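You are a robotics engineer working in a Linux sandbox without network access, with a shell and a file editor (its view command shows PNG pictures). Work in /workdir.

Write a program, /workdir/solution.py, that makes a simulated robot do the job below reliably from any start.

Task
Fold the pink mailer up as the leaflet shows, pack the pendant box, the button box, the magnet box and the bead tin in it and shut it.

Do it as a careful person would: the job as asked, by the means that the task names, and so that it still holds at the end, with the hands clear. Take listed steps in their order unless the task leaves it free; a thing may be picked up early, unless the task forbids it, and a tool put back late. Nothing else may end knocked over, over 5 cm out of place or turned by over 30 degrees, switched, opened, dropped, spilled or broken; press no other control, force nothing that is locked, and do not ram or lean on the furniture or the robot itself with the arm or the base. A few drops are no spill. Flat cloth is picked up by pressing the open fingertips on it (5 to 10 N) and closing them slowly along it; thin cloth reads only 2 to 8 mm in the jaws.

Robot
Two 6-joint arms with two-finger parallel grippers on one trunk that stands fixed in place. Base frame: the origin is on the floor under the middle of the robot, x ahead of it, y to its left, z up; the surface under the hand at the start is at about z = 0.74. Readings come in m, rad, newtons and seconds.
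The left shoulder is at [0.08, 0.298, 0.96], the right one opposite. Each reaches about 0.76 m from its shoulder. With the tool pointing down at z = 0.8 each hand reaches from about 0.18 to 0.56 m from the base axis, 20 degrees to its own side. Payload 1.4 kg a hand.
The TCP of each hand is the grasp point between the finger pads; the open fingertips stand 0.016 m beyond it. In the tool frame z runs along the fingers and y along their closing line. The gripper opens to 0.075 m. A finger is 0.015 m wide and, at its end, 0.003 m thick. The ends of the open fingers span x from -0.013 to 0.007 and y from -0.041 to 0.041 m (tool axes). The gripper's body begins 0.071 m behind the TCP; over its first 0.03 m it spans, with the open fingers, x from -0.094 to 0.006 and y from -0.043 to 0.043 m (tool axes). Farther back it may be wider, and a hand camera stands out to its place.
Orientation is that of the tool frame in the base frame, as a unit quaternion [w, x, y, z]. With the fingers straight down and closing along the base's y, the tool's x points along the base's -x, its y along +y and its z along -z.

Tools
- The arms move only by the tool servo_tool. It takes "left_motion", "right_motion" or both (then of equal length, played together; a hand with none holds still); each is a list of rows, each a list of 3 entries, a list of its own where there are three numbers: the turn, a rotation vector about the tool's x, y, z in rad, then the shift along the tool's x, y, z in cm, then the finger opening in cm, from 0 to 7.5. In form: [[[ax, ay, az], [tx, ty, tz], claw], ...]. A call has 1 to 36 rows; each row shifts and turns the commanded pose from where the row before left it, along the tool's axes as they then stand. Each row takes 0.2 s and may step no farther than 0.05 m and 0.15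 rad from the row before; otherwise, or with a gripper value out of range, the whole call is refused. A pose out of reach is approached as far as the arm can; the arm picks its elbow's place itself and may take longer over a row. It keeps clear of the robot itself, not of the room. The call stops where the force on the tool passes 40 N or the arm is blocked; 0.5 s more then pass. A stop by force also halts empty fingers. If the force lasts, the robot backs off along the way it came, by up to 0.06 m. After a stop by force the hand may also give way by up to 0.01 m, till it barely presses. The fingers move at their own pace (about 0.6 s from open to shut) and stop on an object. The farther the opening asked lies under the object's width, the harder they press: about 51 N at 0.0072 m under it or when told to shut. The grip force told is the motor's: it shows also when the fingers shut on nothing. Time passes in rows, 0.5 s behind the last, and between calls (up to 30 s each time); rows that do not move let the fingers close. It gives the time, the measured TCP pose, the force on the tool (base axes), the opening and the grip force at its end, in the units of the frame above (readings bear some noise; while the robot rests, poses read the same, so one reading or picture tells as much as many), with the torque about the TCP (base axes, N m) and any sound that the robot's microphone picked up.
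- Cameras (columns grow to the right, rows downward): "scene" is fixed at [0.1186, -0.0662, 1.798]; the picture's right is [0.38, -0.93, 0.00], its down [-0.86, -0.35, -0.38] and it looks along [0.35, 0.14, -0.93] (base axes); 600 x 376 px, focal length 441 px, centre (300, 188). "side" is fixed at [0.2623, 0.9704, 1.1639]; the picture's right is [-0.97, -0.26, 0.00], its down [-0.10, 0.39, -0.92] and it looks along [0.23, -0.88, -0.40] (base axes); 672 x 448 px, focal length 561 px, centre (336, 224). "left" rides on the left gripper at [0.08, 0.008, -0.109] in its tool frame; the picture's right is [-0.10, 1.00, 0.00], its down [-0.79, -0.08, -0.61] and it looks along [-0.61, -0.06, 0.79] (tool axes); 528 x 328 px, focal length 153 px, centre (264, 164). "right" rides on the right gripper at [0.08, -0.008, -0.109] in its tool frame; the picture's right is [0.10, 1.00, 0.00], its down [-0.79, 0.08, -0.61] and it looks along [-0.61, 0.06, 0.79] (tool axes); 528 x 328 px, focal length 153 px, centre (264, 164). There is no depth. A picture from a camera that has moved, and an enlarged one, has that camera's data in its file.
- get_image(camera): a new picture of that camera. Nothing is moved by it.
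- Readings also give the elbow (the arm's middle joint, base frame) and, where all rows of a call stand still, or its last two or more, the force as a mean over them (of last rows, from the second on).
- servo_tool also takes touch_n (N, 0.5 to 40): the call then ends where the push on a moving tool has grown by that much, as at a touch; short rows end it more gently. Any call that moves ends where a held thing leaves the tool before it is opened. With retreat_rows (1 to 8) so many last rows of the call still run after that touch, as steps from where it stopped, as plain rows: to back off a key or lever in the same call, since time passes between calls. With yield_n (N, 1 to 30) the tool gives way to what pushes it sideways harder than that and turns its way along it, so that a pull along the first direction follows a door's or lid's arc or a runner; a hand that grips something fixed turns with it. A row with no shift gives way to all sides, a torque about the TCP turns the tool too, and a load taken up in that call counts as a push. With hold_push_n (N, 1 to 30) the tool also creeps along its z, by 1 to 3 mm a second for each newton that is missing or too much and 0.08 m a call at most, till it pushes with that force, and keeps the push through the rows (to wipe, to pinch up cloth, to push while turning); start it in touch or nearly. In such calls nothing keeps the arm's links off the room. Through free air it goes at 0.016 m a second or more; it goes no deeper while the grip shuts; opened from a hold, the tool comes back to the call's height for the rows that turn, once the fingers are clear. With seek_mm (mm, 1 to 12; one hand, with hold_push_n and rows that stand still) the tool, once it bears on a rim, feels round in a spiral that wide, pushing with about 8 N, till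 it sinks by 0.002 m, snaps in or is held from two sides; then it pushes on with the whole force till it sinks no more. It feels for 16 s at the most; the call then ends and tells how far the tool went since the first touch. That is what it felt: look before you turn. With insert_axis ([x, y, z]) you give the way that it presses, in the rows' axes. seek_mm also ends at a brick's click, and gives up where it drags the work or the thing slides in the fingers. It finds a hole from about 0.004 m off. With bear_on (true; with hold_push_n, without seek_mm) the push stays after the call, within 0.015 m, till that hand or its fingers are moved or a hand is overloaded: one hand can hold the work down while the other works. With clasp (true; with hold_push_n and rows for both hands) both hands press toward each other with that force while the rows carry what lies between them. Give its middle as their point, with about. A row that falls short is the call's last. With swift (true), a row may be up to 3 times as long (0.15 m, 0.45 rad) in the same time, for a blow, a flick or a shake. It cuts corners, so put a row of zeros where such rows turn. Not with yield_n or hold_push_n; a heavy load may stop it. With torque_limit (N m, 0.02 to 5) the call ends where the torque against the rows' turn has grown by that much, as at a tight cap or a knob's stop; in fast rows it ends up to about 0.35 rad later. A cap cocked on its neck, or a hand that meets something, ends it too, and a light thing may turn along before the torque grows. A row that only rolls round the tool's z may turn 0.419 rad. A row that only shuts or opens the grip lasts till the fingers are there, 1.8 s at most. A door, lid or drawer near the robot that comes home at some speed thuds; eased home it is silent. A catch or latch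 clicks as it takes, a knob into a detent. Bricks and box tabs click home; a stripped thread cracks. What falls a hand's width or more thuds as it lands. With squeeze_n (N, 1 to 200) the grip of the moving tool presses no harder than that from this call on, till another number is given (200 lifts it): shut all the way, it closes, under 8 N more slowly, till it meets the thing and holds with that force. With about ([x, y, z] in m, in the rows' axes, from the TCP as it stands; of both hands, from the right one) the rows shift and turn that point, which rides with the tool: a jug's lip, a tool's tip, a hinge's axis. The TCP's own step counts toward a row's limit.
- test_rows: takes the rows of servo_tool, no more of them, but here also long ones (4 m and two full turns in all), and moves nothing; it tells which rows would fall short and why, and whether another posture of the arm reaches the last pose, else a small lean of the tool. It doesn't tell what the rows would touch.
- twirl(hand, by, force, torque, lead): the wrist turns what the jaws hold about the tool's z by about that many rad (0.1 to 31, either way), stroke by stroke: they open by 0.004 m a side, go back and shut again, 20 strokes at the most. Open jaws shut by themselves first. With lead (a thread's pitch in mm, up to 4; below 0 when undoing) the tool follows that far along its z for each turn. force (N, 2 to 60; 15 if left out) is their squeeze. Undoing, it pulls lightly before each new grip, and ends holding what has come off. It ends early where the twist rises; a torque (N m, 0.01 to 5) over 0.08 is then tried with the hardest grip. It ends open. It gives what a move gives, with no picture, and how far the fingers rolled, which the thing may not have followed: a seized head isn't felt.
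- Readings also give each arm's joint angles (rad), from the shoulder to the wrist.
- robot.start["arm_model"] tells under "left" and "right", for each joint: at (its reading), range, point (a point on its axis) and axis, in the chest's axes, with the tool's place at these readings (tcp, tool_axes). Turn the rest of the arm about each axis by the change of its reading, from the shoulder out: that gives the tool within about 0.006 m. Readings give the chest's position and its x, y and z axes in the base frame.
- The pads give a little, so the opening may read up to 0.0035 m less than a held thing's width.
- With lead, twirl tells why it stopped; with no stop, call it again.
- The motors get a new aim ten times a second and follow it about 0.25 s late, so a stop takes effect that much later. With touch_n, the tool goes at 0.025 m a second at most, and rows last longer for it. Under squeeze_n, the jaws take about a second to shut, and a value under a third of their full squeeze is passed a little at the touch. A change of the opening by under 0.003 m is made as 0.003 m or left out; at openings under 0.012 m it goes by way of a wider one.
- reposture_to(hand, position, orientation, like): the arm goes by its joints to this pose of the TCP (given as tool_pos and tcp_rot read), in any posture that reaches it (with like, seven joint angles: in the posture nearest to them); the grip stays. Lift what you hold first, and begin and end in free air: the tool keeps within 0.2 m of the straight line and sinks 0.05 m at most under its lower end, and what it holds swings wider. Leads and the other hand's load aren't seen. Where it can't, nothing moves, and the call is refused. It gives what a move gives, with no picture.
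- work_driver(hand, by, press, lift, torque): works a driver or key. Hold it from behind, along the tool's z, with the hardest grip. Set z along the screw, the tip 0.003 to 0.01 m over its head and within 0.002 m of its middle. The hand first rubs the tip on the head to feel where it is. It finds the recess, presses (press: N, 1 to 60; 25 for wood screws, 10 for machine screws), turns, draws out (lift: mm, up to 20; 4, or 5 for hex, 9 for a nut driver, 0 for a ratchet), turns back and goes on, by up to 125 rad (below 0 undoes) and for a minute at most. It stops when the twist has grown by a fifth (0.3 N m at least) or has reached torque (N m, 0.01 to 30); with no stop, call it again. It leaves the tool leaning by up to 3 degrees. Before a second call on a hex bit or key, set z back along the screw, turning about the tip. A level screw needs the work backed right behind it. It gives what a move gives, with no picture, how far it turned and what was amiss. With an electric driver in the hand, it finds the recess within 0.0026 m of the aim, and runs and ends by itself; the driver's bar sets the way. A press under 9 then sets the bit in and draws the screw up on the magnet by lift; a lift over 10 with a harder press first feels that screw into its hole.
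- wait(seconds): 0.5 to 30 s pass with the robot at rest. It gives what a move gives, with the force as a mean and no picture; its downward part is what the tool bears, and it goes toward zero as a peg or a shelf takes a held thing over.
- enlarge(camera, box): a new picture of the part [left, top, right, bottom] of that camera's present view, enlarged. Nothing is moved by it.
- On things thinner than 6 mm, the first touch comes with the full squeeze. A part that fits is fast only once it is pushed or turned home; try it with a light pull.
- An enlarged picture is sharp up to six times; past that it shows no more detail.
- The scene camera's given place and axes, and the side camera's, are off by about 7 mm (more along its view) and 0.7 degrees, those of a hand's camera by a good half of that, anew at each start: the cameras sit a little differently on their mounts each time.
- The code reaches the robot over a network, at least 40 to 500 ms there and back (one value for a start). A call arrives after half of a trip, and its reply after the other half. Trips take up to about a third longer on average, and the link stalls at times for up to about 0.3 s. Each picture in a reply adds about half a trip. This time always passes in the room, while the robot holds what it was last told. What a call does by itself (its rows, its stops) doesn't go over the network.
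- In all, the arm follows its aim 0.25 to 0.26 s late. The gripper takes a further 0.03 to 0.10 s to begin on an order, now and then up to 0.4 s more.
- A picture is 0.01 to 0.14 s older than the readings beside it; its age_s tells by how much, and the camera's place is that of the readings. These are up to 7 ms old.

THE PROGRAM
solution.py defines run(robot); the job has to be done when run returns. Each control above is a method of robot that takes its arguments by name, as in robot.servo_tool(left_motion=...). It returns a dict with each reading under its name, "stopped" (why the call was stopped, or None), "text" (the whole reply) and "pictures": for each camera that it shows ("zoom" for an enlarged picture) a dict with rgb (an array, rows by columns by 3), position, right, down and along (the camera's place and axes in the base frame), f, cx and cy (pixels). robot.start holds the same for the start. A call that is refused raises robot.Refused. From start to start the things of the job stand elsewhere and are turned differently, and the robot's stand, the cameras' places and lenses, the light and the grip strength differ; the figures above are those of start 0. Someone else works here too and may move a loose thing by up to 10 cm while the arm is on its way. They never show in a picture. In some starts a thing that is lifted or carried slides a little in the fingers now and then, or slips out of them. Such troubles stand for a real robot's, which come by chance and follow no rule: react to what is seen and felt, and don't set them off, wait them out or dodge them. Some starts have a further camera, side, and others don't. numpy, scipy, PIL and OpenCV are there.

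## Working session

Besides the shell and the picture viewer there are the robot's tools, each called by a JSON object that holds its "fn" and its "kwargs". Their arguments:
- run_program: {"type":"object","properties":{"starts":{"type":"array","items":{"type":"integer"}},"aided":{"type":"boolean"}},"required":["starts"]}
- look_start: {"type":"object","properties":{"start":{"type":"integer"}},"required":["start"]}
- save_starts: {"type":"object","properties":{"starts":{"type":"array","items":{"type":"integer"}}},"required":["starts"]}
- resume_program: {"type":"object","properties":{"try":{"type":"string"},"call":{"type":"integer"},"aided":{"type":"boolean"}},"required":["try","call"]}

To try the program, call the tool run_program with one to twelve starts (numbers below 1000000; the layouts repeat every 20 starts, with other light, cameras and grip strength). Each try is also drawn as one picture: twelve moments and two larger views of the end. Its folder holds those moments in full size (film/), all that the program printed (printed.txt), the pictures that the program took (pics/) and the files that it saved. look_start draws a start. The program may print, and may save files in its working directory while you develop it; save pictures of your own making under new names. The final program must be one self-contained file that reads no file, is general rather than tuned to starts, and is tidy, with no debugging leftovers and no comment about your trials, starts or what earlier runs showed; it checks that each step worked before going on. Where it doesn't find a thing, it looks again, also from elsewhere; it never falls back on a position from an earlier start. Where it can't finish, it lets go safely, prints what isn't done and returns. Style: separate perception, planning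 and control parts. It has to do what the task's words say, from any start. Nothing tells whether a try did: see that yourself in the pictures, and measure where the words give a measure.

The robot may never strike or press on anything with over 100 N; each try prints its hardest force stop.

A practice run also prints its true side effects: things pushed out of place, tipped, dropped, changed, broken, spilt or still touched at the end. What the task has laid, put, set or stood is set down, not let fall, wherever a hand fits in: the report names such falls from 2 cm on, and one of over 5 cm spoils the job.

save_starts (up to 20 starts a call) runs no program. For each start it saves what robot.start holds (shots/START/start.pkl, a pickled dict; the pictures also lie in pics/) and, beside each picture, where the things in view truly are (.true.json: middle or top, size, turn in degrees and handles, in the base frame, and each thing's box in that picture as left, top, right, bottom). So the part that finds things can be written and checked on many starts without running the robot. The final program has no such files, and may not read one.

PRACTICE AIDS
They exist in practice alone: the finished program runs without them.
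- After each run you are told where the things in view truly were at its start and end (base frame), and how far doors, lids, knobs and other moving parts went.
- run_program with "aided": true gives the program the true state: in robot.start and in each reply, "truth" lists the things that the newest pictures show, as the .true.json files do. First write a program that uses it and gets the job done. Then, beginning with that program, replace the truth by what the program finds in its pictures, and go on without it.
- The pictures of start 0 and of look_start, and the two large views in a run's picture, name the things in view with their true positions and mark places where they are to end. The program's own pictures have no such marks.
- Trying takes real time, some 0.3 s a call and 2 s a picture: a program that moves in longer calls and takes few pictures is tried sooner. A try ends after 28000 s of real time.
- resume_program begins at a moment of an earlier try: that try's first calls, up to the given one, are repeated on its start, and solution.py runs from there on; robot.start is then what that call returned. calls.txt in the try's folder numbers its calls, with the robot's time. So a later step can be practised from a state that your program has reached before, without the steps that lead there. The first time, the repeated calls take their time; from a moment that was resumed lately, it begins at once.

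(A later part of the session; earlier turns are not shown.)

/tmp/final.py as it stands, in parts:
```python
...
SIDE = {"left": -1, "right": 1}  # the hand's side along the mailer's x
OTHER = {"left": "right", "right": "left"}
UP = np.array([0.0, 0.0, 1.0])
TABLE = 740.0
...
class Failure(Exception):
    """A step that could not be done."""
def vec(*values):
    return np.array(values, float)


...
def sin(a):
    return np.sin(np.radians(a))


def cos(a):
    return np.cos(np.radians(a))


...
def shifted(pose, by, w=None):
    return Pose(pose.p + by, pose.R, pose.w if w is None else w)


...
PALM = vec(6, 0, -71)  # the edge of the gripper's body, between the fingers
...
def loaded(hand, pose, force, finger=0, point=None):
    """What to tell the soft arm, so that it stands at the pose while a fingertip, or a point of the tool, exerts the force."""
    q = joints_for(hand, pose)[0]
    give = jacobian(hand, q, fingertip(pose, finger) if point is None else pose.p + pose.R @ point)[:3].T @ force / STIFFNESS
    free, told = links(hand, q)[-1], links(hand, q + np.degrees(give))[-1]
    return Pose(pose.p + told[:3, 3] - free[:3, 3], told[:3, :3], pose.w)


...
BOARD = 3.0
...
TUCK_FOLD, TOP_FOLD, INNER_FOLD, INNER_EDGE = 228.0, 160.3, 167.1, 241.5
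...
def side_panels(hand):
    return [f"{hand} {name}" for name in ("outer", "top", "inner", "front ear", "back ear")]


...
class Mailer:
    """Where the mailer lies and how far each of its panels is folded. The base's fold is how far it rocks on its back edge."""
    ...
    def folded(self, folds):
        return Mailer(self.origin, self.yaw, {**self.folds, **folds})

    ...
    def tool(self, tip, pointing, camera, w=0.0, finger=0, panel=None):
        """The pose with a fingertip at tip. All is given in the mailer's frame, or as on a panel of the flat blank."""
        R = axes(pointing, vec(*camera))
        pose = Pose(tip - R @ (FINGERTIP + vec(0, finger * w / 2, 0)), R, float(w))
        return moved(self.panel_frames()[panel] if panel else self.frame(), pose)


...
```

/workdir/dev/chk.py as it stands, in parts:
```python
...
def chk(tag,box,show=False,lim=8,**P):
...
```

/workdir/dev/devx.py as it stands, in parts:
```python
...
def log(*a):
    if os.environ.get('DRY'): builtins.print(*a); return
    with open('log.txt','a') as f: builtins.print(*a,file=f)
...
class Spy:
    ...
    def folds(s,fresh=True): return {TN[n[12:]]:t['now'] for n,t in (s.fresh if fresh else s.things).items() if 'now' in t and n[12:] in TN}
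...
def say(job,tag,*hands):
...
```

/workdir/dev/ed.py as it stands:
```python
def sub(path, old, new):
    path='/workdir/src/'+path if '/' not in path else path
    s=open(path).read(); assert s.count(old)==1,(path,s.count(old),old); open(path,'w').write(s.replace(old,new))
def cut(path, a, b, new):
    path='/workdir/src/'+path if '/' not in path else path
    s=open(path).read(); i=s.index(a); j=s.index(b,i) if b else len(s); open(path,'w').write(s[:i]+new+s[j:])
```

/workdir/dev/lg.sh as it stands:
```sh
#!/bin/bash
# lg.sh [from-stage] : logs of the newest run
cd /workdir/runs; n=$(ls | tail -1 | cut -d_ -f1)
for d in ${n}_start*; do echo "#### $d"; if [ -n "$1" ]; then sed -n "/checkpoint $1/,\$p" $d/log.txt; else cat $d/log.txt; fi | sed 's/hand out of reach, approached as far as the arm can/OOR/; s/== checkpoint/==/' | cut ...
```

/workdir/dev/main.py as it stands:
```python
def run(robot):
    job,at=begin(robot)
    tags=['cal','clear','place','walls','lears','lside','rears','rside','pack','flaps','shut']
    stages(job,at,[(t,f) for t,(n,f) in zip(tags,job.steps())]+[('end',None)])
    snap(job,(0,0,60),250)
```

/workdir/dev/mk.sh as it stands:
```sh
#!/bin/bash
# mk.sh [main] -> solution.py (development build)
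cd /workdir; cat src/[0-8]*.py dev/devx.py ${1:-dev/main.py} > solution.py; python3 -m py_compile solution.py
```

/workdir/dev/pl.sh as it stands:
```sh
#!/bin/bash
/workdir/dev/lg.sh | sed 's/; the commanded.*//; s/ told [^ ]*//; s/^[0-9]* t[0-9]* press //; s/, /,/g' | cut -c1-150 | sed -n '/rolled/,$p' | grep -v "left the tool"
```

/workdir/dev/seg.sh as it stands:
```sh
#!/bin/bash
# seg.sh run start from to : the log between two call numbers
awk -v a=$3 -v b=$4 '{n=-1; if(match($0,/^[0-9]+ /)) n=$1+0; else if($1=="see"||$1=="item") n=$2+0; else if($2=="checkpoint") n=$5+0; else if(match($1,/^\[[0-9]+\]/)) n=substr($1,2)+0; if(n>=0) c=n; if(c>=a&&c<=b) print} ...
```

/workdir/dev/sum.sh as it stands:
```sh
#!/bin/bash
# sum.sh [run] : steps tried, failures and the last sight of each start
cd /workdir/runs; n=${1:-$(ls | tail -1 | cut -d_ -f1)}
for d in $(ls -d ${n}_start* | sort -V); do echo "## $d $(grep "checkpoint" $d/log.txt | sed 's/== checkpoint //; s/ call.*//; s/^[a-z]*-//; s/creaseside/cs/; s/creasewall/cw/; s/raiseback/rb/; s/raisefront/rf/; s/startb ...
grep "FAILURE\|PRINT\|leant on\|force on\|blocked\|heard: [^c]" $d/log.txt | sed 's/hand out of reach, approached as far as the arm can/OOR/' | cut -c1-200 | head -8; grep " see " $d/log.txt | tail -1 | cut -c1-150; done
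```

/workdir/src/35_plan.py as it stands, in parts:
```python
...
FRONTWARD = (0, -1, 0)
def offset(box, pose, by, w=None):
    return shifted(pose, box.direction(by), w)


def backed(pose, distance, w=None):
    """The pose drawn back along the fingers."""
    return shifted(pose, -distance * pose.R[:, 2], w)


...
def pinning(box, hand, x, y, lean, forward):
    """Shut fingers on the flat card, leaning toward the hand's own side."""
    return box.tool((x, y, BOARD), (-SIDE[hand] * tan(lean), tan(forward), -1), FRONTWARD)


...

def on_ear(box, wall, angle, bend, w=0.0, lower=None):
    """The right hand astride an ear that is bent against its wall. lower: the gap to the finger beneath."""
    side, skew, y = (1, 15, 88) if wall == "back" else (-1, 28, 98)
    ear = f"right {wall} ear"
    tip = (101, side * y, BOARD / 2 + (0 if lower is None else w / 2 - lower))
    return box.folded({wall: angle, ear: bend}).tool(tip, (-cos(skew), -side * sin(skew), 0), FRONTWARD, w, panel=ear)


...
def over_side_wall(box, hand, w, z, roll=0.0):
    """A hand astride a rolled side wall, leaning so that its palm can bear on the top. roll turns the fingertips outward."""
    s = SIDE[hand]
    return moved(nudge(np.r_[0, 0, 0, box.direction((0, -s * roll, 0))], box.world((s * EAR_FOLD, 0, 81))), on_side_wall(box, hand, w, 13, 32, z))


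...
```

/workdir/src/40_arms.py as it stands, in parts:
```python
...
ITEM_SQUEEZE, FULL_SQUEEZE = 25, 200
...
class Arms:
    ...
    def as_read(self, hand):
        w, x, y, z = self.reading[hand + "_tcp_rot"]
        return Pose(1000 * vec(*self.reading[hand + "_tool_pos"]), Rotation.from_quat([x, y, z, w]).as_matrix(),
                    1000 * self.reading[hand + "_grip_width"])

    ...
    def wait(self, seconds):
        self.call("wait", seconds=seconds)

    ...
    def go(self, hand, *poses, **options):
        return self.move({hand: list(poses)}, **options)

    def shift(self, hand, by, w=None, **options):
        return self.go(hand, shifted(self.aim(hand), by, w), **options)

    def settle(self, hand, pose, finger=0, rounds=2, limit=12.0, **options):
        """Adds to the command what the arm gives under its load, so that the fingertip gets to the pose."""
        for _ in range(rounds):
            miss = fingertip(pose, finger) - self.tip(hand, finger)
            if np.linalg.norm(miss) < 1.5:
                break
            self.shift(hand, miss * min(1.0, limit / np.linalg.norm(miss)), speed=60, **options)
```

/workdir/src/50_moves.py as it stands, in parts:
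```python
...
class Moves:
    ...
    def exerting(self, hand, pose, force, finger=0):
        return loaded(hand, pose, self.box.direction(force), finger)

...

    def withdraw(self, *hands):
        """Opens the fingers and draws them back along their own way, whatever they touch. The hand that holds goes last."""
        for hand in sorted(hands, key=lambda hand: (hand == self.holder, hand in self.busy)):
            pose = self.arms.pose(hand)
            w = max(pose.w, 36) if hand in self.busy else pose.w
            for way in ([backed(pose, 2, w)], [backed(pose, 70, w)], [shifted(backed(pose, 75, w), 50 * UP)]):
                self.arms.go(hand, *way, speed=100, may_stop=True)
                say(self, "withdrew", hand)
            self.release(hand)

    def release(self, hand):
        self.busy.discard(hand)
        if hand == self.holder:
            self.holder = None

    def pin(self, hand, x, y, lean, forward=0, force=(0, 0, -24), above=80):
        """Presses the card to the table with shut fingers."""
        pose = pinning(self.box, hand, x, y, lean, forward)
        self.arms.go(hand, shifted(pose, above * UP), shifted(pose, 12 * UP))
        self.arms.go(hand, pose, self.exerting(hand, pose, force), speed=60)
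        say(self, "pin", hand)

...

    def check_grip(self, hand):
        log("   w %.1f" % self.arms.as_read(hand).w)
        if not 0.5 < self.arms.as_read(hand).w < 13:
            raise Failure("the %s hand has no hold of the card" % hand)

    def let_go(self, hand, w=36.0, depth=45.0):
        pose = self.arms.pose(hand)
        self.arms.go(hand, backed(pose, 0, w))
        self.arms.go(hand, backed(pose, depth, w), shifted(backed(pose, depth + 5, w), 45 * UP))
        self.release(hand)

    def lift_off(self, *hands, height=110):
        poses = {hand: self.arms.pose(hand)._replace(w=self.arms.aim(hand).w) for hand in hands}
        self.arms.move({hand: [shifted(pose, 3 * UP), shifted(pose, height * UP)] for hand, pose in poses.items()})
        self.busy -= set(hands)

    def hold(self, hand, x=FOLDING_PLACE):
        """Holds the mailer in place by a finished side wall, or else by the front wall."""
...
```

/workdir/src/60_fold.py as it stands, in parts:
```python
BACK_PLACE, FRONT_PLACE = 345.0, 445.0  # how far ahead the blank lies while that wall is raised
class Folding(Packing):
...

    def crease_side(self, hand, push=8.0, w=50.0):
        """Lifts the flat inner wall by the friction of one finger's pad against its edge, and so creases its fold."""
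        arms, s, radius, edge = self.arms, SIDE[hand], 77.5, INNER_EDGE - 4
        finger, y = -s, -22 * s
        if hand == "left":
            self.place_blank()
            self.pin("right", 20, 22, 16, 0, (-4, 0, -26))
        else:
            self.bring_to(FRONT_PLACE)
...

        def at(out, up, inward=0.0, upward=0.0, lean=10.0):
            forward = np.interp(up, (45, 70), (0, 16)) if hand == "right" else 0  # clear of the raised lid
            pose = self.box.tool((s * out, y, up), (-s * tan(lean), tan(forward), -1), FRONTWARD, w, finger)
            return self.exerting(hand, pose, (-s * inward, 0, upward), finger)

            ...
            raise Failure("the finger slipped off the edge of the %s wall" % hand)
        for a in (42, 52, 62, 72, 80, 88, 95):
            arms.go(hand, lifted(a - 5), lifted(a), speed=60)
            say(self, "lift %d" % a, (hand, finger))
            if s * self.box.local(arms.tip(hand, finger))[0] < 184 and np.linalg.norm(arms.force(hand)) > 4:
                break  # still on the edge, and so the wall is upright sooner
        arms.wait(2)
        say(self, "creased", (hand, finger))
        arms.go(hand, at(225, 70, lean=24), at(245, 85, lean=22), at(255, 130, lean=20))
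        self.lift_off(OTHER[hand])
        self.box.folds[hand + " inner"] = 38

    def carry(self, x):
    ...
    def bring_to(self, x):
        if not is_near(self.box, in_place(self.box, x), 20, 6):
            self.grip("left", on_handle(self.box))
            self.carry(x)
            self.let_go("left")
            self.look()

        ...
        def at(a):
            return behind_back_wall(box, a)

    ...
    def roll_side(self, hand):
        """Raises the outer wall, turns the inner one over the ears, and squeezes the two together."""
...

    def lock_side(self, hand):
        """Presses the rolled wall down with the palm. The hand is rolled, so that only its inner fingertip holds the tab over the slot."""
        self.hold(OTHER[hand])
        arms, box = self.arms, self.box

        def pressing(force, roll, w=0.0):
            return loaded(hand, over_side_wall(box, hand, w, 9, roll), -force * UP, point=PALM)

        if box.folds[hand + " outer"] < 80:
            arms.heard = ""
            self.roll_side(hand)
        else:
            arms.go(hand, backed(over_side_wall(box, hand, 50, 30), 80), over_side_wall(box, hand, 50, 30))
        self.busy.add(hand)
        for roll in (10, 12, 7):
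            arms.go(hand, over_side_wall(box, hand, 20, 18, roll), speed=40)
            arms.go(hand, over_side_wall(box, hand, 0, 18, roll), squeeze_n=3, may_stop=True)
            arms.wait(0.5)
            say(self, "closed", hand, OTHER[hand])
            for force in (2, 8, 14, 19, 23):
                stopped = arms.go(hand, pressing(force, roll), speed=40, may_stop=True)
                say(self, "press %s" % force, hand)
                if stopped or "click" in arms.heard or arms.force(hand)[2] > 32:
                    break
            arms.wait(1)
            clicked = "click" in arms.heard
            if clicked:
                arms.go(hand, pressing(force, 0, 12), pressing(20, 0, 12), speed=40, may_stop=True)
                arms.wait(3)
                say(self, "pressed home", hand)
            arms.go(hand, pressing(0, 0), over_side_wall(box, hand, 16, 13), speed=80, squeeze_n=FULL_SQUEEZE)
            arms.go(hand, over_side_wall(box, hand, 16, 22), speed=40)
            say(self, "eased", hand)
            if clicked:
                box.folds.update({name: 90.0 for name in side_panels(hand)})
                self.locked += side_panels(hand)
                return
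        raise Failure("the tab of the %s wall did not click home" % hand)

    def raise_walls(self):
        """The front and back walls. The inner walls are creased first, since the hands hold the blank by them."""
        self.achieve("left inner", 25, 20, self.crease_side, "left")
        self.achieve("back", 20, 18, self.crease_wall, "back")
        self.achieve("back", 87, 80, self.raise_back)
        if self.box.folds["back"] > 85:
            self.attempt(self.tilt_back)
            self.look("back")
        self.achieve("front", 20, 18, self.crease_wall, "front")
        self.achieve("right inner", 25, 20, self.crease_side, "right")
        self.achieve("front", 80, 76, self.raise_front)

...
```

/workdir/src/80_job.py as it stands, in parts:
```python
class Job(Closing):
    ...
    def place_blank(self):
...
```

```bash
cd /workdir && dev/pl.sh
```

```text
412 t706 rolled |r 74,16,30 lag 1,-5,-5 F 1,-1,7 w15 att -1.0 O90.4 T48.1 tab 68.3,5.8 |l -76,6,35 lag 8,2,4 F -2,2,-1 w9 |box -3,2,3 +2 t1 | RI=125 R
near (20,0,2,5,13) |r 81,18,23 lag 13,-7,-4 F -1,-4,5 w12 att 3.7 O90.3 T56.6 tab 74.8,4.4 |box -2,1,3 +2 t1 | RI=121 RT=57
touch (14,0,7,6,13) |r 86,16,19 lag 31,-12,-7 F -7,-5,13 w12 att 5.3 O90.4 T59.4 tab 76.8,4.1 |box -1,0,3 +2 t1 | RT=59
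open (13,0,7,7,18) |r 89,17,19 lag 30,-13,-8 F -10,-3,16 w18 att 7.0 O90.2 T62.8 tab 75.9,3.8 |box -1,1,3 +2 t1 | RI=116 RFE=90 RT=63
b (9,2,7,7,18) |r 89,17,17 lag 31,-14,-12 F -8,-5,21 w18 att 7.1 O89.9 T69.3 tab 75.5,3.1 |box 0,1,3 +2 t1 | RI=110 RT=69
c (9,8,7,7,18) |r 91,15,15 lag 32,-18,-14 F -9,-4,26 w18 att 7.3 O89.9 T69.4 tab 75.5,3.1 |box 0,1,3 +2 t1 | LT=93
d (9,8,11,7,18) |r 94,15,13 lag 46,-24,-12 F -12,-5,27 w18 att 7.8 O89.9 T69.4 tab 75.6,3.1 |box 0,1,3 +2 t1 | 
   [420] heard: click
shut (9,8,7,3,0) |r 87,15,12 lag 31,-19,-14 F -6,-1,24 w9 att 2.8 O90.3 T93.6 tab 77.0,0.2 |box 0,1,2 +2 t1 | RI=87 RT=94
FAILURE Exception('clicked') [('attempt',2186),('attempt',1308),('lock_side',2235),('do',2227)]
```

```bash
cd /workdir && python3 - <<'E'
import sys; sys.path.insert(0,'dev')
from ed import sub,cut
s=open('src/60_fold.py').read()
a=s.index('    def lock_side(self, hand):'); b=s.index('    def raise_walls(self):')
new='''    def lock_side(self, hand):
        """Presses the rolled wall down with the palm, till its tab stands on the base, and then squeezes the tab into its slot.

        The fingers open under the press: held between them, the roll could not widen."""
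        self.hold(OTHER[hand])
        arms, box = self.arms, self.box

        def press(z, force, w, roll, **options):
            pose = loaded(hand, over_side_wall(box, hand, w, z, roll), -force * UP, point=PALM)
            arms.go(hand, self.exerting(hand, pose, (SIDE[hand] * 2, 0, 0), SIDE[hand]), speed=40, may_stop=True, **options)
            say(self, "press %s" % ((z, force, w, roll),), hand)

        if box.folds[hand + " outer"] < 80:
            arms.heard = ""
            self.roll_side(hand)
        else:
            arms.go(hand, backed(over_side_wall(box, hand, 50, 30), 80), over_side_wall(box, hand, 50, 30))
        self.busy.add(hand)
        for squeeze, force in ((20, 8), (35, 13), (12, 16)):
            press(20, 0, 13, 3)
            press(14, 0, 13, 3)
            press(9, force, 18, 4)
            for _ in range(2):
                press(9, force, 0, 1, squeeze_n=squeeze)
                arms.wait(1)
                press(9, force, 15, 2, squeeze_n=FULL_SQUEEZE)
                if "click" in arms.heard:
                    arms.wait(2)
                    say(self, "pressed home", hand)
                    arms.go(hand, over_side_wall(box, hand, 16, 13), over_side_wall(box, hand, 16, 22), speed=60)
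                    say(self, "eased", hand)
                    box.folds.update({name: 90.0 for name in side_panels(hand)})
                    self.locked += side_panels(hand)
                    return
        press(22, 0, 16, 0)
        raise Failure("the tab of the %s wall did not click home" % hand)

'''
open('src/60_fold.py','w').write(s[:a]+new+s[b:])
E
dev/mk.sh
```

```text
(no output)
```

{"fn": "resume_program", "kwargs": {"try": "runs/075_start51", "call": 406, "aided": true}}

```text
start 51: the program ran to its end; ended at 728 s after 21 calls; force stops 0; side effects: order box left side is still touched; order box left inner is still touched; order box front is still touched; picture: runs/081_start51/film.png
truly, at the start (base frame, m): pink mailer middle [0.252, 0.054, 0.741], turned -68.0 degrees; pendant box middle [0.299, 0.359, 0.748], turned -22.0 degrees; pink mailer inside top [0.255, 0.056, 0.743], turned -68.0 degrees; button box middle [0.454, 0.33, 0.748], turned 1.0 degrees; magnet box middle [0.379, -0.221, 0.748], turned 41.0 degrees; bead tin middle [0.541, -0.109, 0.748], turned -10.0 degrees; pink mailer left lid wing middle [0.379, 0.213, 0.741], turned to 0.0 degrees (shut 90.0, open 0.0); pink mailer right outer wall middle [0.297, -0.059, 0.741], turned to -0.0 degrees (shut 90.0, open 0.0); pink mailer left back ear middle [0.296, 0.183, 0.741], turned to 0.0 degrees (shut 90.0, open 0.0); pink mailer right front ear middle [0.207, -0.074, 0.741], turned to -0.0 degrees (shut 90.0, open 0.0); pink mailer right wall top middle [0.312, -0.098, 0.741], turned to 0.0 degrees (shut 90.0, open 0.0); pink mailer right inner wall middle [0.327, -0.136, 0.741], turned to 0.0 degrees (shut 90.0, open 0.0); pink mailer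 right back ear middle [0.372, -0.008, 0.741], turned to 0.0 degrees (shut 90.0, open 0.0); pink mailer front wall middle [0.168, 0.021, 0.741], turned to -0.0 degrees (shut 90.0, open 0.0); pink mailer lid middle [0.417, 0.12, 0.741], turned to -0.0 degrees (shut 90.0, open 0.0); pink mailer back wall middle [0.335, 0.088, 0.741], turned to -0.0 degrees (shut 90.0, open 0.0)
truly, at the end (base frame, m): pink mailer middle [0.426, 0.008, 0.743], turned -89.0 degrees; pendant box middle [0.416, 0.428, 0.748], turned -16.0 degrees; pink mailer inside top [0.43, 0.008, 0.745], turned -89.0 degrees; button box middle [0.492, 0.376, 0.748], turned 5.0 degrees; magnet box middle [0.432, -0.382, 0.748], turned 15.0 degrees; bead tin middle [0.535, -0.397, 0.748], turned -43.0 degrees; pink mailer left outer wall middle [0.425, 0.091, 0.784], turned to 89.7 degrees (shut 90.0, open 0.0); pink mailer left inner wall middle [0.425, 0.084, 0.784], turned to 87.9 degrees (shut 90.0, open 0.0); pink mailer left front ear middle [0.396, 0.087, 0.782], turned to 89.4 degrees (shut 90.0, open 0.0); pink mailer left wall top middle [0.425, 0.087, 0.822], turned to 92.5 degrees (shut 90.0, open 0.0); pink mailer front wall middle [0.374, 0.006, 0.781], turned to 89.0 degrees (shut 90.0, open 0.0); pink mailer back wall middle [0.478, 0.008, 0.782], turned to 88.8 degrees (shut 90.0, open 0.0); pink mailer left lid wing middle [0.48, 0.107, 0.871], turned to 0.2 degrees (shut 90.0, open 0.0); pink mailer lid middle [0.481, 0.006, 0.87], turned to -1.4 degrees (shut 90.0, open 0.0); pink mailer right inner wall middle [0.427, -0.069, 0.781], turned to 86.6 degrees (shut 90.0, open 0.0); pink mailer right back ear middle [0.456, -0.073, 0.779], turned to 89.5 degrees (shut 90.0, open 0.0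)
truly, parts that move: pink mailer left lid wing turns from 90 (shut) to 0 (open) degrees: 0 at the start, 0 to 0.2 on the way, 0.2 at the end; pink mailer right outer wall turns from 90 (shut) to 0 (open) degrees: -0 at the start, -0 to 90.4 on the way, 89.6 at the end; pink mailer left back ear turns from 90 (shut) to 0 (open) degrees: 0 at the start, 0 to 89.9 on the way, 89.4 at the end; pink mailer right front ear turns from 90 (shut) to 0 (open) degrees: -0 at the start, -0 to 91.5 on the way, 89.5 at the end; pink mailer right wall top turns from 90 (shut) to 0 (open) degrees: 0 at the start, -0.8 to 92.9 on the way, 92.9 at the end; pink mailer right inner wall turns from 90 (shut) to 0 (open) degrees: 0 at the start, 0 to 138.1 on the way, 86.6 at the end; pink mailer right back ear turns from 90 (shut) to 0 (open) degrees: 0 at the start, 0 to 94.7 on the way, 89.5 at the end; pink mailer front wall turns from 90 (shut) to 0 (open) degrees: -0 at the start, -0 to 89.2 on the way, 89 at the end
```

```bash
cd /workdir && dev/pl.sh
```

```text
412 t706 rolled |r 74,17,30 lag 1,-6,-5 F 2,-1,6 w15 att -1.1 O90.4 T48.1 tab 68.5,5.7 |l -76,6,35 lag 8,2,4 F -3,1,-1 w9 |box -3,2,3 +2 t1 | RI=125 R
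(20,0,13,3) |r 82,17,22 lag 10,-7,-4 F -1,-3,3 w12 att 2.8 O90.3 T56.1 tab 74.1,4.5 |box 0,0,3 +2 t1 | RI=121 RT=56
(14,0,13,3) |r 83,17,19 lag 9,-6,-6 F -1,-5,13 w12 att 3.0 O90.2 T61.7 tab 75.3,3.9 |box 0,0,3 +2 t1 | RI=117 RFE=90 LT=92 RT=62
(9,8,18,4) |r 83,17,16 lag 16,-14,-15 F -1,-5,27 w18 att 4.0 O89.6 T71.5 tab 69.7,3.3 |box 0,0,3 +2 t1 | RI=103 RT=72
(9,8,0,1) |r 83,16,16 lag 13,-14,-15 F 0,-9,28 w13 att 2.2 O90.0 T69.4 tab 72.8,3.2 |box 0,0,3 +2 t1 | RI=108 RT=69
   [419] heard: click
(9,8,15,2) |r 82,18,16 lag 14,-15,-15 F -2,-5,22 w15 att 2.6 O89.6 T88.1 tab 75.6,1.0 |box 0,0,3 +2 t1 | RI=91 RT=88
420 t719 pressed home |r 82,18,15 lag 14,-16,-15 F -1,-3,21 w15 att 2.6 O89.6 T92.9 tab 76.8,0.4 |box 0,0,3 +2 t1 | RI=87 RT=93
421 t721 eased |r 82,14,20 lag -2,-1,2 F 1,-1,0 w15 att 1.3 O89.6 T92.9 tab 75.7,0.4 |box 0,0,3 +2 t1 | 
   see 426 (435,6,-89.6) sc 0.69 miss [-1.1 -1.4] 1.0 
== pack call 426 t725
```

```bash
cd /workdir && for d in runs/07[15]_start*; do grep -h " see " $d/log.txt | grep -o " [LR]I=[0-9]*/[0-9]*" | awk '{k=substr($1,1,1); if(!(k in s)){s[k]=1; printf "%s ",$1}} END{printf "| "}'; done; echo; cat dev/chk.py | head -40
```

```text
LI=32/32 RI=35/35 | LI=38/37 RI=36/38 | LI=38/37 RI=30/31 | LI=40/40 RI=38/38 | LI=46/44 RI=34/34 | LI=45/43 RI=37/33 | LI=38/36 RI=37/38 | LI=36/35 RI=34/36 | LI=36/35 RI=33/34 | LI=37/36 RI=38/37 | LI=39/36 RI=36/37 | LI=36/36 RI=37/38 | LI=37/36 RI=35/35 | LI=37/36 RI=35/36 | LI=37/36 RI=37/37 | LI=38/37 RI=38/39 | LI=23/16 | LI=36/36 RI=37/39 | 
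"""design checks: chk(tag, box, left=pose, right=pose, touch=[panels the fingers may touch])"""
import os,sys; os.environ['DRY']='1'; sys.path[:0]=['/workdir','/workdir/dev']
import numpy as np, cv2, card as C, model as M, solution as S
from solution import *
from dry import KEY
SHOTS=[]
def FF(box):
    T0=box.frame().copy(); T0[:3,3]/=1000; return C.frames({KEY[n]:v for n,v in box.folds.items() if n in KEY},T0)
def chk(tag,box,show=False,lim=8,**P):
    F=FF(box); o=str(tag); B={}
    for h,p in P.items():
        q,m=S.joints_for(h,p); B[h]=M.bodies(h,np.radians(q),p.w/1000)
        o+=' |%s'%h[0]
        if m<15: o+=' IK%.0f(J%d)'%(m,np.argmin(np.minimum(q-S.JOINT_LOW,S.JOINT_HIGH-q))+1)
        lo=C.lowest([b for b in B[h] if b[0] not in('f+','f-')])
        if lo[0]<.77: o+=' low%.0f'%((lo[0]-.74)*1000)
        lo=C.lowest([b for b in B[h] if b[0] in('f+','f-')])
        if lo[0]<.748: o+=' flow%.0f'%((lo[0]-.74)*1000)
        pts=np.vstack([M.ap(T,s.P) for k,s,T in B[h] if k!='upper']); d=np.maximum(pts[:,0]-.13,np.maximum(.80-pts[:,2],pts[:,2]-.87)).min()*1000
        if d<60: o+=' STAND%.0f'%d
        for grp,l in (([b for b in B[h] if b[0] in('f+','f-')],lim/2),([b for b in B[h] if b[0] not in('f+','f-')],lim*1.5)):
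            for n,v in C.clear(grp,F).items():
                if v[0]*1000<l: o+=' %s:%s=%.0f'%(n,v[1],v[0]*1000)
    if len(B)==2:
        d=M.dist(B['left'],B['right'])
        if d[0]<.045: o+=' | gap %.0f %s %s'%(d[0]*1000,d[1],d[2])
    print(o)
    if show: SHOTS.append(({h:(p.p/1000,p.R,p.w/1000) for h,p in P.items()},F))
def draw(which='fs',W=330,H=270):
    im=[C.views(P,F,which,W=W,H=H) for P,F in SHOTS]; k=max(1,4//len(which))
    im+=[im[0]*0]*(-len(im)%k); cv2.imwrite('/workdir/pics/m.png',np.vstack([np.hstack(im[i:i+k]) for i in range(0,len(im),k)]))
```

```bash
cd /workdir && python3 - <<'E'
import sys; sys.path.insert(0,'dev')
from ed import sub,cut
sub('src/35_plan.py','''def on_ear(box,''','''def on_edge(box, hand, a, w=0.0):
    """A hand astride an inner wall that is folded by a, while the outer wall lies flat."""
    s, inner = SIDE[hand], hand + " inner"
    return box.folded({inner: a}).tool((s * 216, -8, BOARD / 2), (-s, 0.25, 0), FRONTWARD, w, panel=inner)


def on_ear(box,''')
s=open('src/60_fold.py').read()
a=s.index('    def crease_side(self'); b=s.index('        def at(out, up')
s=s[:a]+'''    def crease_side(self, hand):
        """Creases the fold of an inner wall. The push along the wall keeps the fold next to it from bending instead."""
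        if hand == "left":
            self.place_blank()
            self.pin("right", 20, 22, 16, 0, (-4, 0, -26))
        else:
            self.bring_to(FRONT_PLACE)
            self.pin("left", -15, -12, 18, 20, (4, 0, -26))
        if self.box.folds[hand + " inner"] < 10 or not self.pinch_edge(hand):
            self.lift_edge(hand)
        self.lift_off(OTHER[hand])
        self.box.folds[hand + " inner"] = 38

    def pinch_edge(self, hand):
        """Turns up an inner wall that already stands off the table. Tells whether the fingers got hold of it."""
        arms, box, s = self.arms, self.box, SIDE[hand]
        ready = on_edge(box, hand, 30, 44)
        aside = offset(box, ready, (s * 45, 0, 0))
        arms.go(hand, shifted(aside, 70 * UP), aside)
        arms.settle(hand, aside)
        arms.shift(hand, ready.p - aside.p, speed=60)
        say(self, "astride", (hand, s))
        self.busy.add(hand)
        arms.go(hand, on_edge(box, hand, 30), squeeze_n=FULL_SQUEEZE)
        say(self, "pinched", hand)
        held = self.has_card(hand)
        if held:
            arms.go(hand, *[self.exerting(hand, on_edge(box, hand, a), -12 * vec(s * cos(a), 0, sin(a))) for a in (32, 45, 60, 75)], speed=70)
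            arms.wait(2)
            say(self, "turned", hand)
            arms.go(hand, on_edge(box, hand, 60), on_edge(box, hand, 45), speed=100)
        self.let_go(hand, depth=35)
        return held

    def lift_edge(self, hand, push=8.0, w=50.0):
        """Turns up a flat inner wall by the friction of one finger's pad against its edge."""
        arms, s, radius, edge = self.arms, SIDE[hand], 77.5, INNER_EDGE - 4
        finger, y = -s, -22 * s

'''+s[b:]
s=s.replace('''at(255, 130, lean=20))
        self.lift_off(OTHER[hand])
        self.box.folds[hand + " inner"] = 38
''','''at(255, 130, lean=20))
''')
s=s.replace('"left inner", 25, 20','"left inner", 28, 20').replace('"right inner", 25, 20','"right inner", 28, 20')
s=s.replace("press(9, force, 18, 4)","press(9, force, 17, 4)").replace("""squeeze_n=squeeze)
                arms.wait(1)""","""squeeze_n=squeeze)
                arms.wait(1.5)
                say(self, "press waited", hand)""")
open('src/60_fold.py','w').write(s)
sub('src/50_moves.py','''    def check_grip(self, hand):
        log("   w %.1f" % self.arms.as_read(hand).w)
        if not 0.5 < self.arms.as_read(hand).w < 13:
''','''    def has_card(self, hand):
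        log("   w %.1f" % self.arms.as_read(hand).w)
        return 0.5 < self.arms.as_read(hand).w < 13

    def check_grip(self, hand):
        if not self.has_card(hand):
''')
s=open('src/50_moves.py').read()
a=s.index('    def withdraw(self'); b=s.index('    def release(self')
s=s[:a]+'''    def withdraw(self, *hands):
        """Opens the fingers and draws them back along their own way, whatever they touch.

        The hand that holds goes last. A hand that the other arm kept from leaving goes once more."""
        arms, goals = self.arms, {}
        for hand in sorted(hands, key=lambda hand: (hand == self.holder, hand in self.busy)):
            pose = arms.pose(hand)
            w = max(pose.w, 36) if hand in self.busy else pose.w
            goals[hand] = shifted(backed(pose, 75, w), 50 * UP)
            for goal in (backed(pose, 2, w), backed(pose, 70, w), goals[hand]):
                arms.go(hand, goal, speed=100, may_stop=True)
                say(self, "withdrew", hand)
            self.release(hand)
        for hand, goal in goals.items():
            if np.linalg.norm(arms.pose(hand).p - goal.p) > 40:
                arms.go(hand, goal, speed=100, may_stop=True)

'''+s[b:]
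open('src/50_moves.py','w').write(s)
E
dev/mk.sh; cat > /tmp/c.py <<'E'
import sys; sys.path.insert(0,'/workdir/dev')
from chk import *
b=Mailer((340,0,TABLE),-90)
for a in (30,45,60,75):
    bb=b.folded({'left inner':a}); chk(('L',a),bb,left=on_edge(bb,'left',a,44 if a==30 else 0),right=pinning(bb,'right',20,22,16,0))
b=Mailer((445,0,TABLE),-90,None).folded({'back':81,'front':28,'left inner':38,'left back ear':-22,'right back ear':-10})
for a in (30,45,60,75):
    bb=b.folded({'right inner':a}); chk(('R',a),bb,right=on_edge(bb,'right',a,44 if a==30 else 0),left=pinning(bb,'left',-15,-12,18,20))
E
python3 /tmp/c.py; ls runs/075_start56 | grep ck_
```

```text
('L', 30) |l low29 flow4 |r flow2 B:f-=-0
('L', 45) |l LIW:f+=-2 |r flow2 B:f-=-0
('L', 60) |l LIW:f+=-2 |r flow2 B:f-=-0
('L', 75) |l LIW:f+=-2 |r flow2 B:f-=-0
('R', 30) |r low29 flow4 |l flow1 B:f+=-1
('R', 45) |r RIW:f-=-2 |l flow1 B:f+=-1
('R', 60) |r RIW:f-=-2 |l flow1 B:f+=-1
('R', 75) |r RIW:f-=-2 |l flow1 B:f+=-1
ck_000_cal_t0.00.pkl
ck_021_clear_t17.80.pkl
ck_075_place_t78.30.pkl
ck_116_walls-creaseside116_t117.90.pkl
ck_116_walls_t117.90.pkl
ck_140_walls-creaseside140_t147.90.pkl
ck_160_walls-creaseside160_t175.50.pkl
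```

{"fn": "resume_program", "kwargs": {"try": "runs/075_start56", "call": 140, "aided": true}}

```text
start 56: the program ran to its end; ended at 214 s after 59 calls; force stops 3, the hardest at 40 N; side effects: none; picture: runs/082_start56/film.png
truly, at the start (base frame, m): pink mailer middle [0.384, 0.004, 0.741], turned -94.0 degrees; pendant box middle [0.564, 0.199, 0.748], turned 64.0 degrees; pink mailer inside top [0.388, 0.003, 0.743], turned -94.0 degrees; button box middle [0.535, 0.317, 0.748], turned 130.0 degrees; magnet box middle [0.49, -0.245, 0.748], turned 169.0 degrees; bead tin middle [0.35, -0.351, 0.748], turned 58.0 degrees; pink mailer right inner wall middle [0.371, -0.201, 0.741], turned to 0.0 degrees (shut 90.0, open 0.0); pink mailer right wall top middle [0.374, -0.16, 0.741], turned to 0.0 degrees (shut 90.0, open 0.0); pink mailer right outer wall middle [0.376, -0.118, 0.741], turned to -0.0 degrees (shut 90.0, open 0.0); pink mailer right back ear middle [0.466, -0.104, 0.741], turned to 0.0 degrees (shut 90.0, open 0.0); pink mailer right front ear middle [0.289, -0.094, 0.741], turned to -0.0 degrees (shut 90.0, open 0.0); pink mailer right lid wing middle [0.554, -0.107, 0.741], turned to 0.0 degrees (shut 90.0, open 0.0); pink mailer back wall middle [0.474, -0.002, 0.741], turned to -0.0 degrees (shut 90.0, open 0.0); pink mailer front wall middle [0.294, 0.009, 0.741], turned to -0.0 degrees (shut 90.0, open 0.0); pink mailer lid middle [0.562, -0.007, 0.741], turned to -0.0 degrees (shut 90.0, open 0.0); pink mailer left inner wall middle [0.396, 0.208, 0.741], turned to 0.0 degrees (shut 90.0, open 0.0)
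truly, at the end (base frame, m): pink mailer middle [0.337, 0.0, 0.742], turned -91.0 degrees; pendant box middle [0.436, 0.376, 0.748], turned 87.0 degrees; pink mailer inside top [0.341, 0.0, 0.743], turned -91.0 degrees; button box middle [0.518, 0.443, 0.748], turned 145.0 degrees; magnet box middle [0.449, -0.392, 0.748], turned 150.0 degrees; bead tin middle [0.347, -0.409, 0.748], turned 47.0 degrees; pink mailer left inner wall middle [0.341, 0.198, 0.777], turned to 15.8 degrees (shut 90.0, open 0.0); pink mailer right inner wall middle [0.333, -0.204, 0.742], turned to -0.1 degrees (shut 90.0, open 0.0); pink mailer left wall top middle [0.34, 0.162, 0.758], turned to 2.3 degrees (shut 90.0, open 0.0); pink mailer right wall top middle [0.334, -0.164, 0.742], turned to 0.4 degrees (shut 90.0, open 0.0); pink mailer left outer wall middle [0.339, 0.121, 0.749], turned to 11.6 degrees (shut 90.0, open 0.0); pink mailer right outer wall middle [0.335, -0.122, 0.742], turned to 0.3 degrees (shut 90.0, open 0.0); pink mailer left front ear middle [0.251, 0.105, 0.742], turned to 0.2 degrees (shut 90.0, open 0.0); pink mailer right front ear middle [0.247, -0.101, 0.742], turned to 0.3 degrees (shut 90.0, open 0.0); pink mailer left back ear middle [0.428, 0.101, 0.742], turned to 0.2 degrees (shut 90.0, open 0.0); pink mailer right back ear middle [0.424, -0.104, 0.742], turned to 0.3 degrees (shut 90.0, open 0.0)
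truly, parts that move: pink mailer right inner wall turns from 90 (shut) to 0 (open) degrees: 0 at the start, -0.1 to 0 on the way, -0.1 at the end; pink mailer right wall top turns from 90 (shut) to 0 (open) degrees: 0 at the start, 0 to 0.5 on the way, 0.4 at the end; pink mailer right outer wall turns from 90 (shut) to 0 (open) degrees: -0 at the start, -0.1 to 0.3 on the way, 0.3 at the end; pink mailer right back ear turns from 90 (shut) to 0 (open) degrees: 0 at the start, 0 to 0.3 on the way, 0.3 at the end; pink mailer right front ear turns from 90 (shut) to 0 (open) degrees: -0 at the start, -0 to 0.3 on the way, 0.3 at the end; pink mailer right lid wing turns from 90 (shut) to 0 (open) degrees: 0 at the start, 0 to 0 on the way, 0 at the end; pink mailer back wall turns from 90 (shut) to 0 (open) degrees: -0 at the start, -0 to -0 on the way, -0 at the end; pink mailer front wall turns from 90 (shut) to 0 (open) degrees: -0 at the start, -0 to 0.3 on the way, 0.3 at the end
Drawing back: a move was stopped: stopped in row 1 (right hand): the force on the tool passed its limit at 40 N (the readings are from after the stop); the commanded pose is now the measured one
Drawing back: a move was stopped: stopped in row 1 (right hand): the force on the tool passed its limit at 40 N (the readings are from after the stop); the commanded pose is now the measured one
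Drawing back: a move was stopped: stopped in row 1 (right hand): the force on the tool passed its limit at 40 N (the readings are from after the stop); the commanded pose is now the measured one
```

```bash
cd /workdir && dev/seg.sh 082 56 140 165 170; dev/sum.sh; grep "press\|click" runs/082_start56/log.txt | sed 's/ told [^ ]*//; s/^[0-9]* t[0-9]* press //; s/, /,/g' | cut -c1-120
```

```text
== checkpoint walls
== creaseside140
   see 144 (341,1,-91.0) sc 0.67 LI=23/16
146 t155 pin |r 21,22,1 lag 11,2,-17 F 5,1,29 | LO=11
148 t159 astride |l -190,-8,62 lag -1,0,0 F -1,1,-1 w44 | LI=16 LT=2
   [149] stopped in row 1 (right hand): the force on the tool passed its limit at 40 N (the readings are from after the stop)
PRINT Drawing back: a move was stopped: stopped in row 1 (right hand): the force on the tool passed its limit at 40 N (the readings are from after the stop)
150 t160 withdrew |r 17,22,5 lag 0,0,2 F -1,2,3 |box -2,0,1 +0 t0 | LI=22 LT=6
151 t162 withdrew |r 39,21,67 lag -1,1,5 F -1,1,-1 |box -2,0,2 +0 t0 | 
152 t163 withdrew |r 39,22,124 lag 0,1,3 F -1,0,-1 |box -2,0,2 +0 t0 | 
153 t164 withdrew |l -204,-7,47 lag 0,-1,0 F -1,0,0 w36 |box -2,0,2 +0 t0 | LI=16 LT=2
154 t166 withdrew |l -256,-25,88 lag 0,0,0 F 1,0,0 w36 |box -2,0,2 +0 t0 | 
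155 t167 withdrew |l -260,-25,142 lag 0,-1,-1 F 1,-1,-2 w36 |box -2,0,2 +0 t0 | 
   see 159 (341,3,-91.1) sc 0.78 miss [-0.7  0.1] 0.1 LI=20/16
== creaseside159
   see 163 (341,3,-91.1) sc 0.61 
165 t177 pin |r 22,18,-2 lag 10,6,-14 F 6,0,30 | 
## 082_start56 cs140 cs159 cs179 
   [149] stopped in row 1 (right hand): the force on the tool passed its limit at 40 N (the readings are from after the stop); the commanded pose is now the measured one
PRINT Drawing back: a move was stopped: stopped in row 1 (right hand): the force on the tool passed its limit at 40 N (the readings are from after the stop); the commanded pose is now the measured one
   [169] stopped in row 1 (right hand): the force on the tool passed its limit at 40 N (the readings are from after the stop); the commanded pose is now the measured one
PRINT Drawing back: a move was stopped: stopped in row 1 (right hand): the force on the tool passed its limit at 40 N (the readings are from after the stop); the commanded pose is now the measured one
   [188] stopped in row 1 (right hand): the force on the tool passed its limit at 40 N (the readings are from after the stop); the commanded pose is now the measured one
PRINT Drawing back: a move was stopped: stopped in row 1 (right hand): the force on the tool passed its limit at 40 N (the readings are from after the stop); the commanded pose is now the measured one
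FAILURE Failure('the left inner stays at 17 degrees') [('stages', 2234), ('raise_walls', 1931), ('achieve', 1309)]
   see 198 (340,5,-91.2) sc 0.78 miss [0.3 0.3] 0.1 LI=17/16
```

```bash
cd /workdir && grep -h "stopped in row" runs/0[5-8]*/log.txt | grep -v PRINT | sed 's/^ *\[[0-9]*\] //; s/row [0-9]*/row N/; s/at [0-9]* N/at X/' | cut -c1-110 | sort | uniq -c | sort -rn | head; dev/seg.sh 082 56 165 171 170;  dev/seg.sh 082 56 184 189 170; sed -n 1,14p runs/082_start56/calls.txt; sed -n 140,152p runs/082_start56/calls.txt
```

```text
     76 stopped in row N (right hand): the held thing left the tool; the commanded pose is now the measured one
     68 stopped in row N (left hand): the held thing left the tool; the commanded pose is now the measured one
     10 stopped in row N (left hand): the force on the tool passed its limit at X (the readings are from after the sto
      8 stopped in row N (right hand): the force on the tool passed its limit at X (the readings are from after the st
      4 FAILURE Failure('a move was stopped: stopped in row N (left hand): the force on the tool passed its limit at X
      1 stopped in row N (right hand): the arm was blocked; the commanded pose is now the measured one
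      1 heard: thud / stopped in row N (left hand): the held thing left the tool; the commanded pose is now the measur
      1 FAILURE Failure('a move was stopped: stopped in row N (right hand): the arm was blocked; the commanded pose is
      1 50 r stopped in row N (right hand): |l [225 507 944] lag [ 0.2  0.2 -4.1] rot [-0.2  0.  -0.2] |r [ 319 -397  
      1 37 r stopped in row N (right hand): |l [225 507 944] lag [ 0.1  0.2 -4.1] rot [-0.2  0.  -0.2] |r [ 423 -382  
165 t177 pin |r 22,18,-2 lag 10,6,-14 F 6,0,30 | 
168 t181 astride |l -188,-8,65 lag 1,1,-1 F -1,1,-1 w44 | 
   [169] stopped in row 1 (right hand): the force on the tool passed its limit at 40 N (the readings are from after the stop)
PRINT Drawing back: a move was stopped: stopped in row 1 (right hand): the force on the tool passed its limit at 40 N (the readings are from after the stop)
170 t183 withdrew |r 18,21,5 lag 0,0,2 F 1,1,6 | LI=22 LT=6
171 t184 withdrew |r 38,19,65 lag -1,1,7 F 0,1,0 | 
185 t199 pin |r 25,16,-2 lag 7,9,-13 F 5,1,31 | 
187 t202 astride |l -187,-10,69 lag 0,2,-1 F -1,1,-2 w44 | 
   [188] stopped in row 1 (right hand): the force on the tool passed its limit at 40 N (the readings are from after the stop)
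PRINT Drawing back: a move was stopped: stopped in row 1 (right hand): the force on the tool passed its limit at 40 N (the readings are from after the stop)
189 t204 withdrew |r 20,19,5 lag 0,0,2 F 1,2,7 | LI=22 LT=6 LO=12
1 1.7 s servo_tool
2 1.8 s get_image
3 2.3 s enlarge
4 2.5 s get_image
5 2.6 s get_image
6 5.9 s servo_tool
7 6.0 s enlarge
8 6.1 s get_image
9 6.2 s get_image
10 10.8 s servo_tool
11 10.8 s enlarge
12 11.0 s get_image
13 11.1 s get_image
14 13.9 s servo_tool
140 148.2 s enlarge
141 149.1 s servo_tool
142 149.1 s enlarge
143 149.2 s get_image
144 149.4 s get_image
145 153.7 s servo_tool
146 155.1 s servo_tool
147 157.2 s servo_tool
148 158.6 s servo_tool
149 159.5 s servo_tool
150 160.3 s servo_tool
151 161.7 s servo_tool
152 162.9 s servo_tool
```

```bash
cd /workdir && python3 - <<'E'
import sys; sys.path.insert(0,'dev')
from ed import sub,cut
sub('src/35_plan.py','''    s, inner = SIDE[hand], hand + " inner"
    return box.folded({inner: a}).tool((s * 216, -8, BOARD / 2), (-s, 0.25, 0), FRONTWARD, w, panel=inner)
''','''    s, bent = SIDE[hand], box.folded(dict(zip(side_panels(hand), (0, 0, a))))
    return bent.tool((s * 216, -8, BOARD / 2), (-s, 0.25, 0), FRONTWARD, w, panel=hand + " inner")
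''')
s=open('src/60_fold.py').read()
a=s.index('    def crease_side(self'); b=s.index('    def lift_edge')
s=s[:a]+'''    def crease_side(self, hand):
        """Creases the fold of an inner wall. A push along the wall keeps the fold next to it from bending instead."""
        if hand == "left":
            self.place_blank()
        else:
            self.bring_to(FRONT_PLACE)
        pinched = self.box.folds[hand + " inner"] >= 10 and self.pinch_edge(hand)
        self.pin(OTHER[hand], *((20, 22, 16, 0) if hand == "left" else (-15, -12, 18, 20)), (4 * SIDE[hand], 0, -26))
        if pinched:
            self.turn_edge(hand)
        else:
            self.lift_edge(hand)
        self.lift_off(OTHER[hand])
        self.box.folds[hand + " inner"] = 38

    def pinch_edge(self, hand):
        """Takes an inner wall whose edge already stands off the table. Tells whether the fingers got hold of it."""
        arms, box = self.arms, self.box
        ready = on_edge(box, hand, 30, 44)
        aside = offset(box, ready, (SIDE[hand] * 45, 0, 0))
        arms.go(hand, shifted(aside, 70 * UP), aside)
        arms.settle(hand, aside)
        arms.shift(hand, ready.p - aside.p, speed=60)
        say(self, "astride", (hand, -SIDE[hand]))
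        self.busy.add(hand)
        arms.go(hand, on_edge(box, hand, 30), squeeze_n=FULL_SQUEEZE)
        say(self, "pinched", hand)
        if not self.has_card(hand):
            self.let_go(hand)
        return hand in self.busy

    def turn_edge(self, hand):
        arms, box = self.arms, self.box
        arms.go(hand, *[self.exerting(hand, on_edge(box, hand, a), -12 * vec(SIDE[hand] * cos(a), 0, sin(a))) for a in (32, 45, 60, 75)], speed=70)
        arms.wait(2)
        say(self, "turned", hand, OTHER[hand])
        arms.go(hand, on_edge(box, hand, 60), on_edge(box, hand, 45), speed=100)
        self.let_go(hand, depth=35)

'''+s[b:]
open('src/60_fold.py','w').write(s)
E
grep -n "def side_panels" -A3 src/10_geometry.py; dev/mk.sh
```

```text
218:def side_panels(hand):
219-    return [f"{hand} {name}" for name in ("outer", "top", "inner", "front ear", "back ear")]
220-
221-
```

{"fn": "resume_program", "kwargs": {"try": "runs/075_start56", "call": 140, "aided": true}}

```text
start 56: the program ran to its end; ended at 697 s after 360 calls; force stops 1, the hardest at 40 N; side effects: order box left side is still touched; order box left inner is still touched; picture: runs/083_start56/film.png
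truly, at the start (base frame, m): pink mailer middle [0.384, 0.004, 0.741], turned -94.0 degrees; pendant box middle [0.564, 0.199, 0.748], turned 64.0 degrees; pink mailer inside top [0.388, 0.003, 0.743], turned -94.0 degrees; button box middle [0.535, 0.317, 0.748], turned 130.0 degrees; magnet box middle [0.49, -0.245, 0.748], turned 169.0 degrees; bead tin middle [0.35, -0.351, 0.748], turned 58.0 degrees; pink mailer right inner wall middle [0.371, -0.201, 0.741], turned to 0.0 degrees (shut 90.0, open 0.0); pink mailer right wall top middle [0.374, -0.16, 0.741], turned to 0.0 degrees (shut 90.0, open 0.0); pink mailer right outer wall middle [0.376, -0.118, 0.741], turned to -0.0 degrees (shut 90.0, open 0.0); pink mailer right back ear middle [0.466, -0.104, 0.741], turned to 0.0 degrees (shut 90.0, open 0.0); pink mailer right front ear middle [0.289, -0.094, 0.741], turned to -0.0 degrees (shut 90.0, open 0.0); pink mailer right lid wing middle [0.554, -0.107, 0.741], turned to 0.0 degrees (shut 90.0, open 0.0); pink mailer back wall middle [0.474, -0.002, 0.741], turned to -0.0 degrees (shut 90.0, open 0.0); pink mailer front wall middle [0.294, 0.009, 0.741], turned to -0.0 degrees (shut 90.0, open 0.0); pink mailer lid middle [0.562, -0.007, 0.741], turned to -0.0 degrees (shut 90.0, open 0.0); pink mailer left inner wall middle [0.396, 0.208, 0.741], turned to 0.0 degrees (shut 90.0, open 0.0)
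truly, at the end (base frame, m): pink mailer middle [0.423, -0.006, 0.742], turned -91.0 degrees; pendant box middle [0.436, 0.376, 0.748], turned 87.0 degrees; pink mailer inside top [0.427, -0.006, 0.743], turned -91.0 degrees; button box middle [0.518, 0.443, 0.748], turned 145.0 degrees; magnet box middle [0.449, -0.392, 0.748], turned 150.0 degrees; bead tin middle [0.347, -0.409, 0.748], turned 47.0 degrees; pink mailer left inner wall middle [0.425, 0.071, 0.782], turned to 92.4 degrees (shut 90.0, open 0.0); pink mailer left outer wall middle [0.425, 0.078, 0.781], turned to 89.7 degrees (shut 90.0, open 0.0); pink mailer left front ear middle [0.396, 0.075, 0.779], turned to 89.5 degrees (shut 90.0, open 0.0); pink mailer left back ear middle [0.454, 0.074, 0.779], turned to 89.5 degrees (shut 90.0, open 0.0); pink mailer left wall top middle [0.425, 0.074, 0.819], turned to 88.0 degrees (shut 90.0, open 0.0); pink mailer front wall middle [0.372, -0.005, 0.78], turned to 89.7 degrees (shut 90.0, open 0.0); pink mailer back wall middle [0.476, -0.007, 0.781], turned to 89.1 degrees (shut 90.0, open 0.0); pink mailer left lid wing middle [0.48, 0.094, 0.867], turned to -0.1 degrees (shut 90.0, open 0.0); pink mailer lid middle [0.478, -0.007, 0.869], turned to -1.4 degrees (shut 90.0, open 0.0); pink mailer right inner wall middle [0.422, -0.082, 0.781], turned to 87.7 degrees (shut 90.0, open 0.0)
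truly, parts that move: pink mailer right inner wall turns from 90 (shut) to 0 (open) degrees: 0 at the start, 0 to 136.6 on the way, 87.7 at the end; pink mailer right wall top turns from 90 (shut) to 0 (open) degrees: 0 at the start, -1.8 to 91.7 on the way, 91.7 at the end; pink mailer right outer wall turns from 90 (shut) to 0 (open) degrees: -0 at the start, -0.7 to 90.4 on the way, 89.6 at the end; pink mailer right back ear turns from 90 (shut) to 0 (open) degrees: 0 at the start, -53.9 to 172 on the way, 89.5 at the end; pink mailer right front ear turns from 90 (shut) to 0 (open) degrees: -0 at the start, -31.5 to 165.3 on the way, 89.5 at the end; pink mailer right lid wing turns from 90 (shut) to 0 (open) degrees: 0 at the start, -0.6 to 0.1 on the way, -0.6 at the end; pink mailer back wall turns from 90 (shut) to 0 (open) degrees: -0 at the start, -0.6 to 155.2 on the way, 89.1 at the end; pink mailer front wall turns from 90 (shut) to 0 (open) degrees: -0 at the start, -0.1 to 149.5 on the way, 89.7 at the end
Drawing back: the finger slipped off the edge of the left wall
Drawing back: a move was stopped: stopped in row 1 (right hand): the force on the tool passed its limit at 40 N (the readings are from after the stop); the commanded pose is now the measured one
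```

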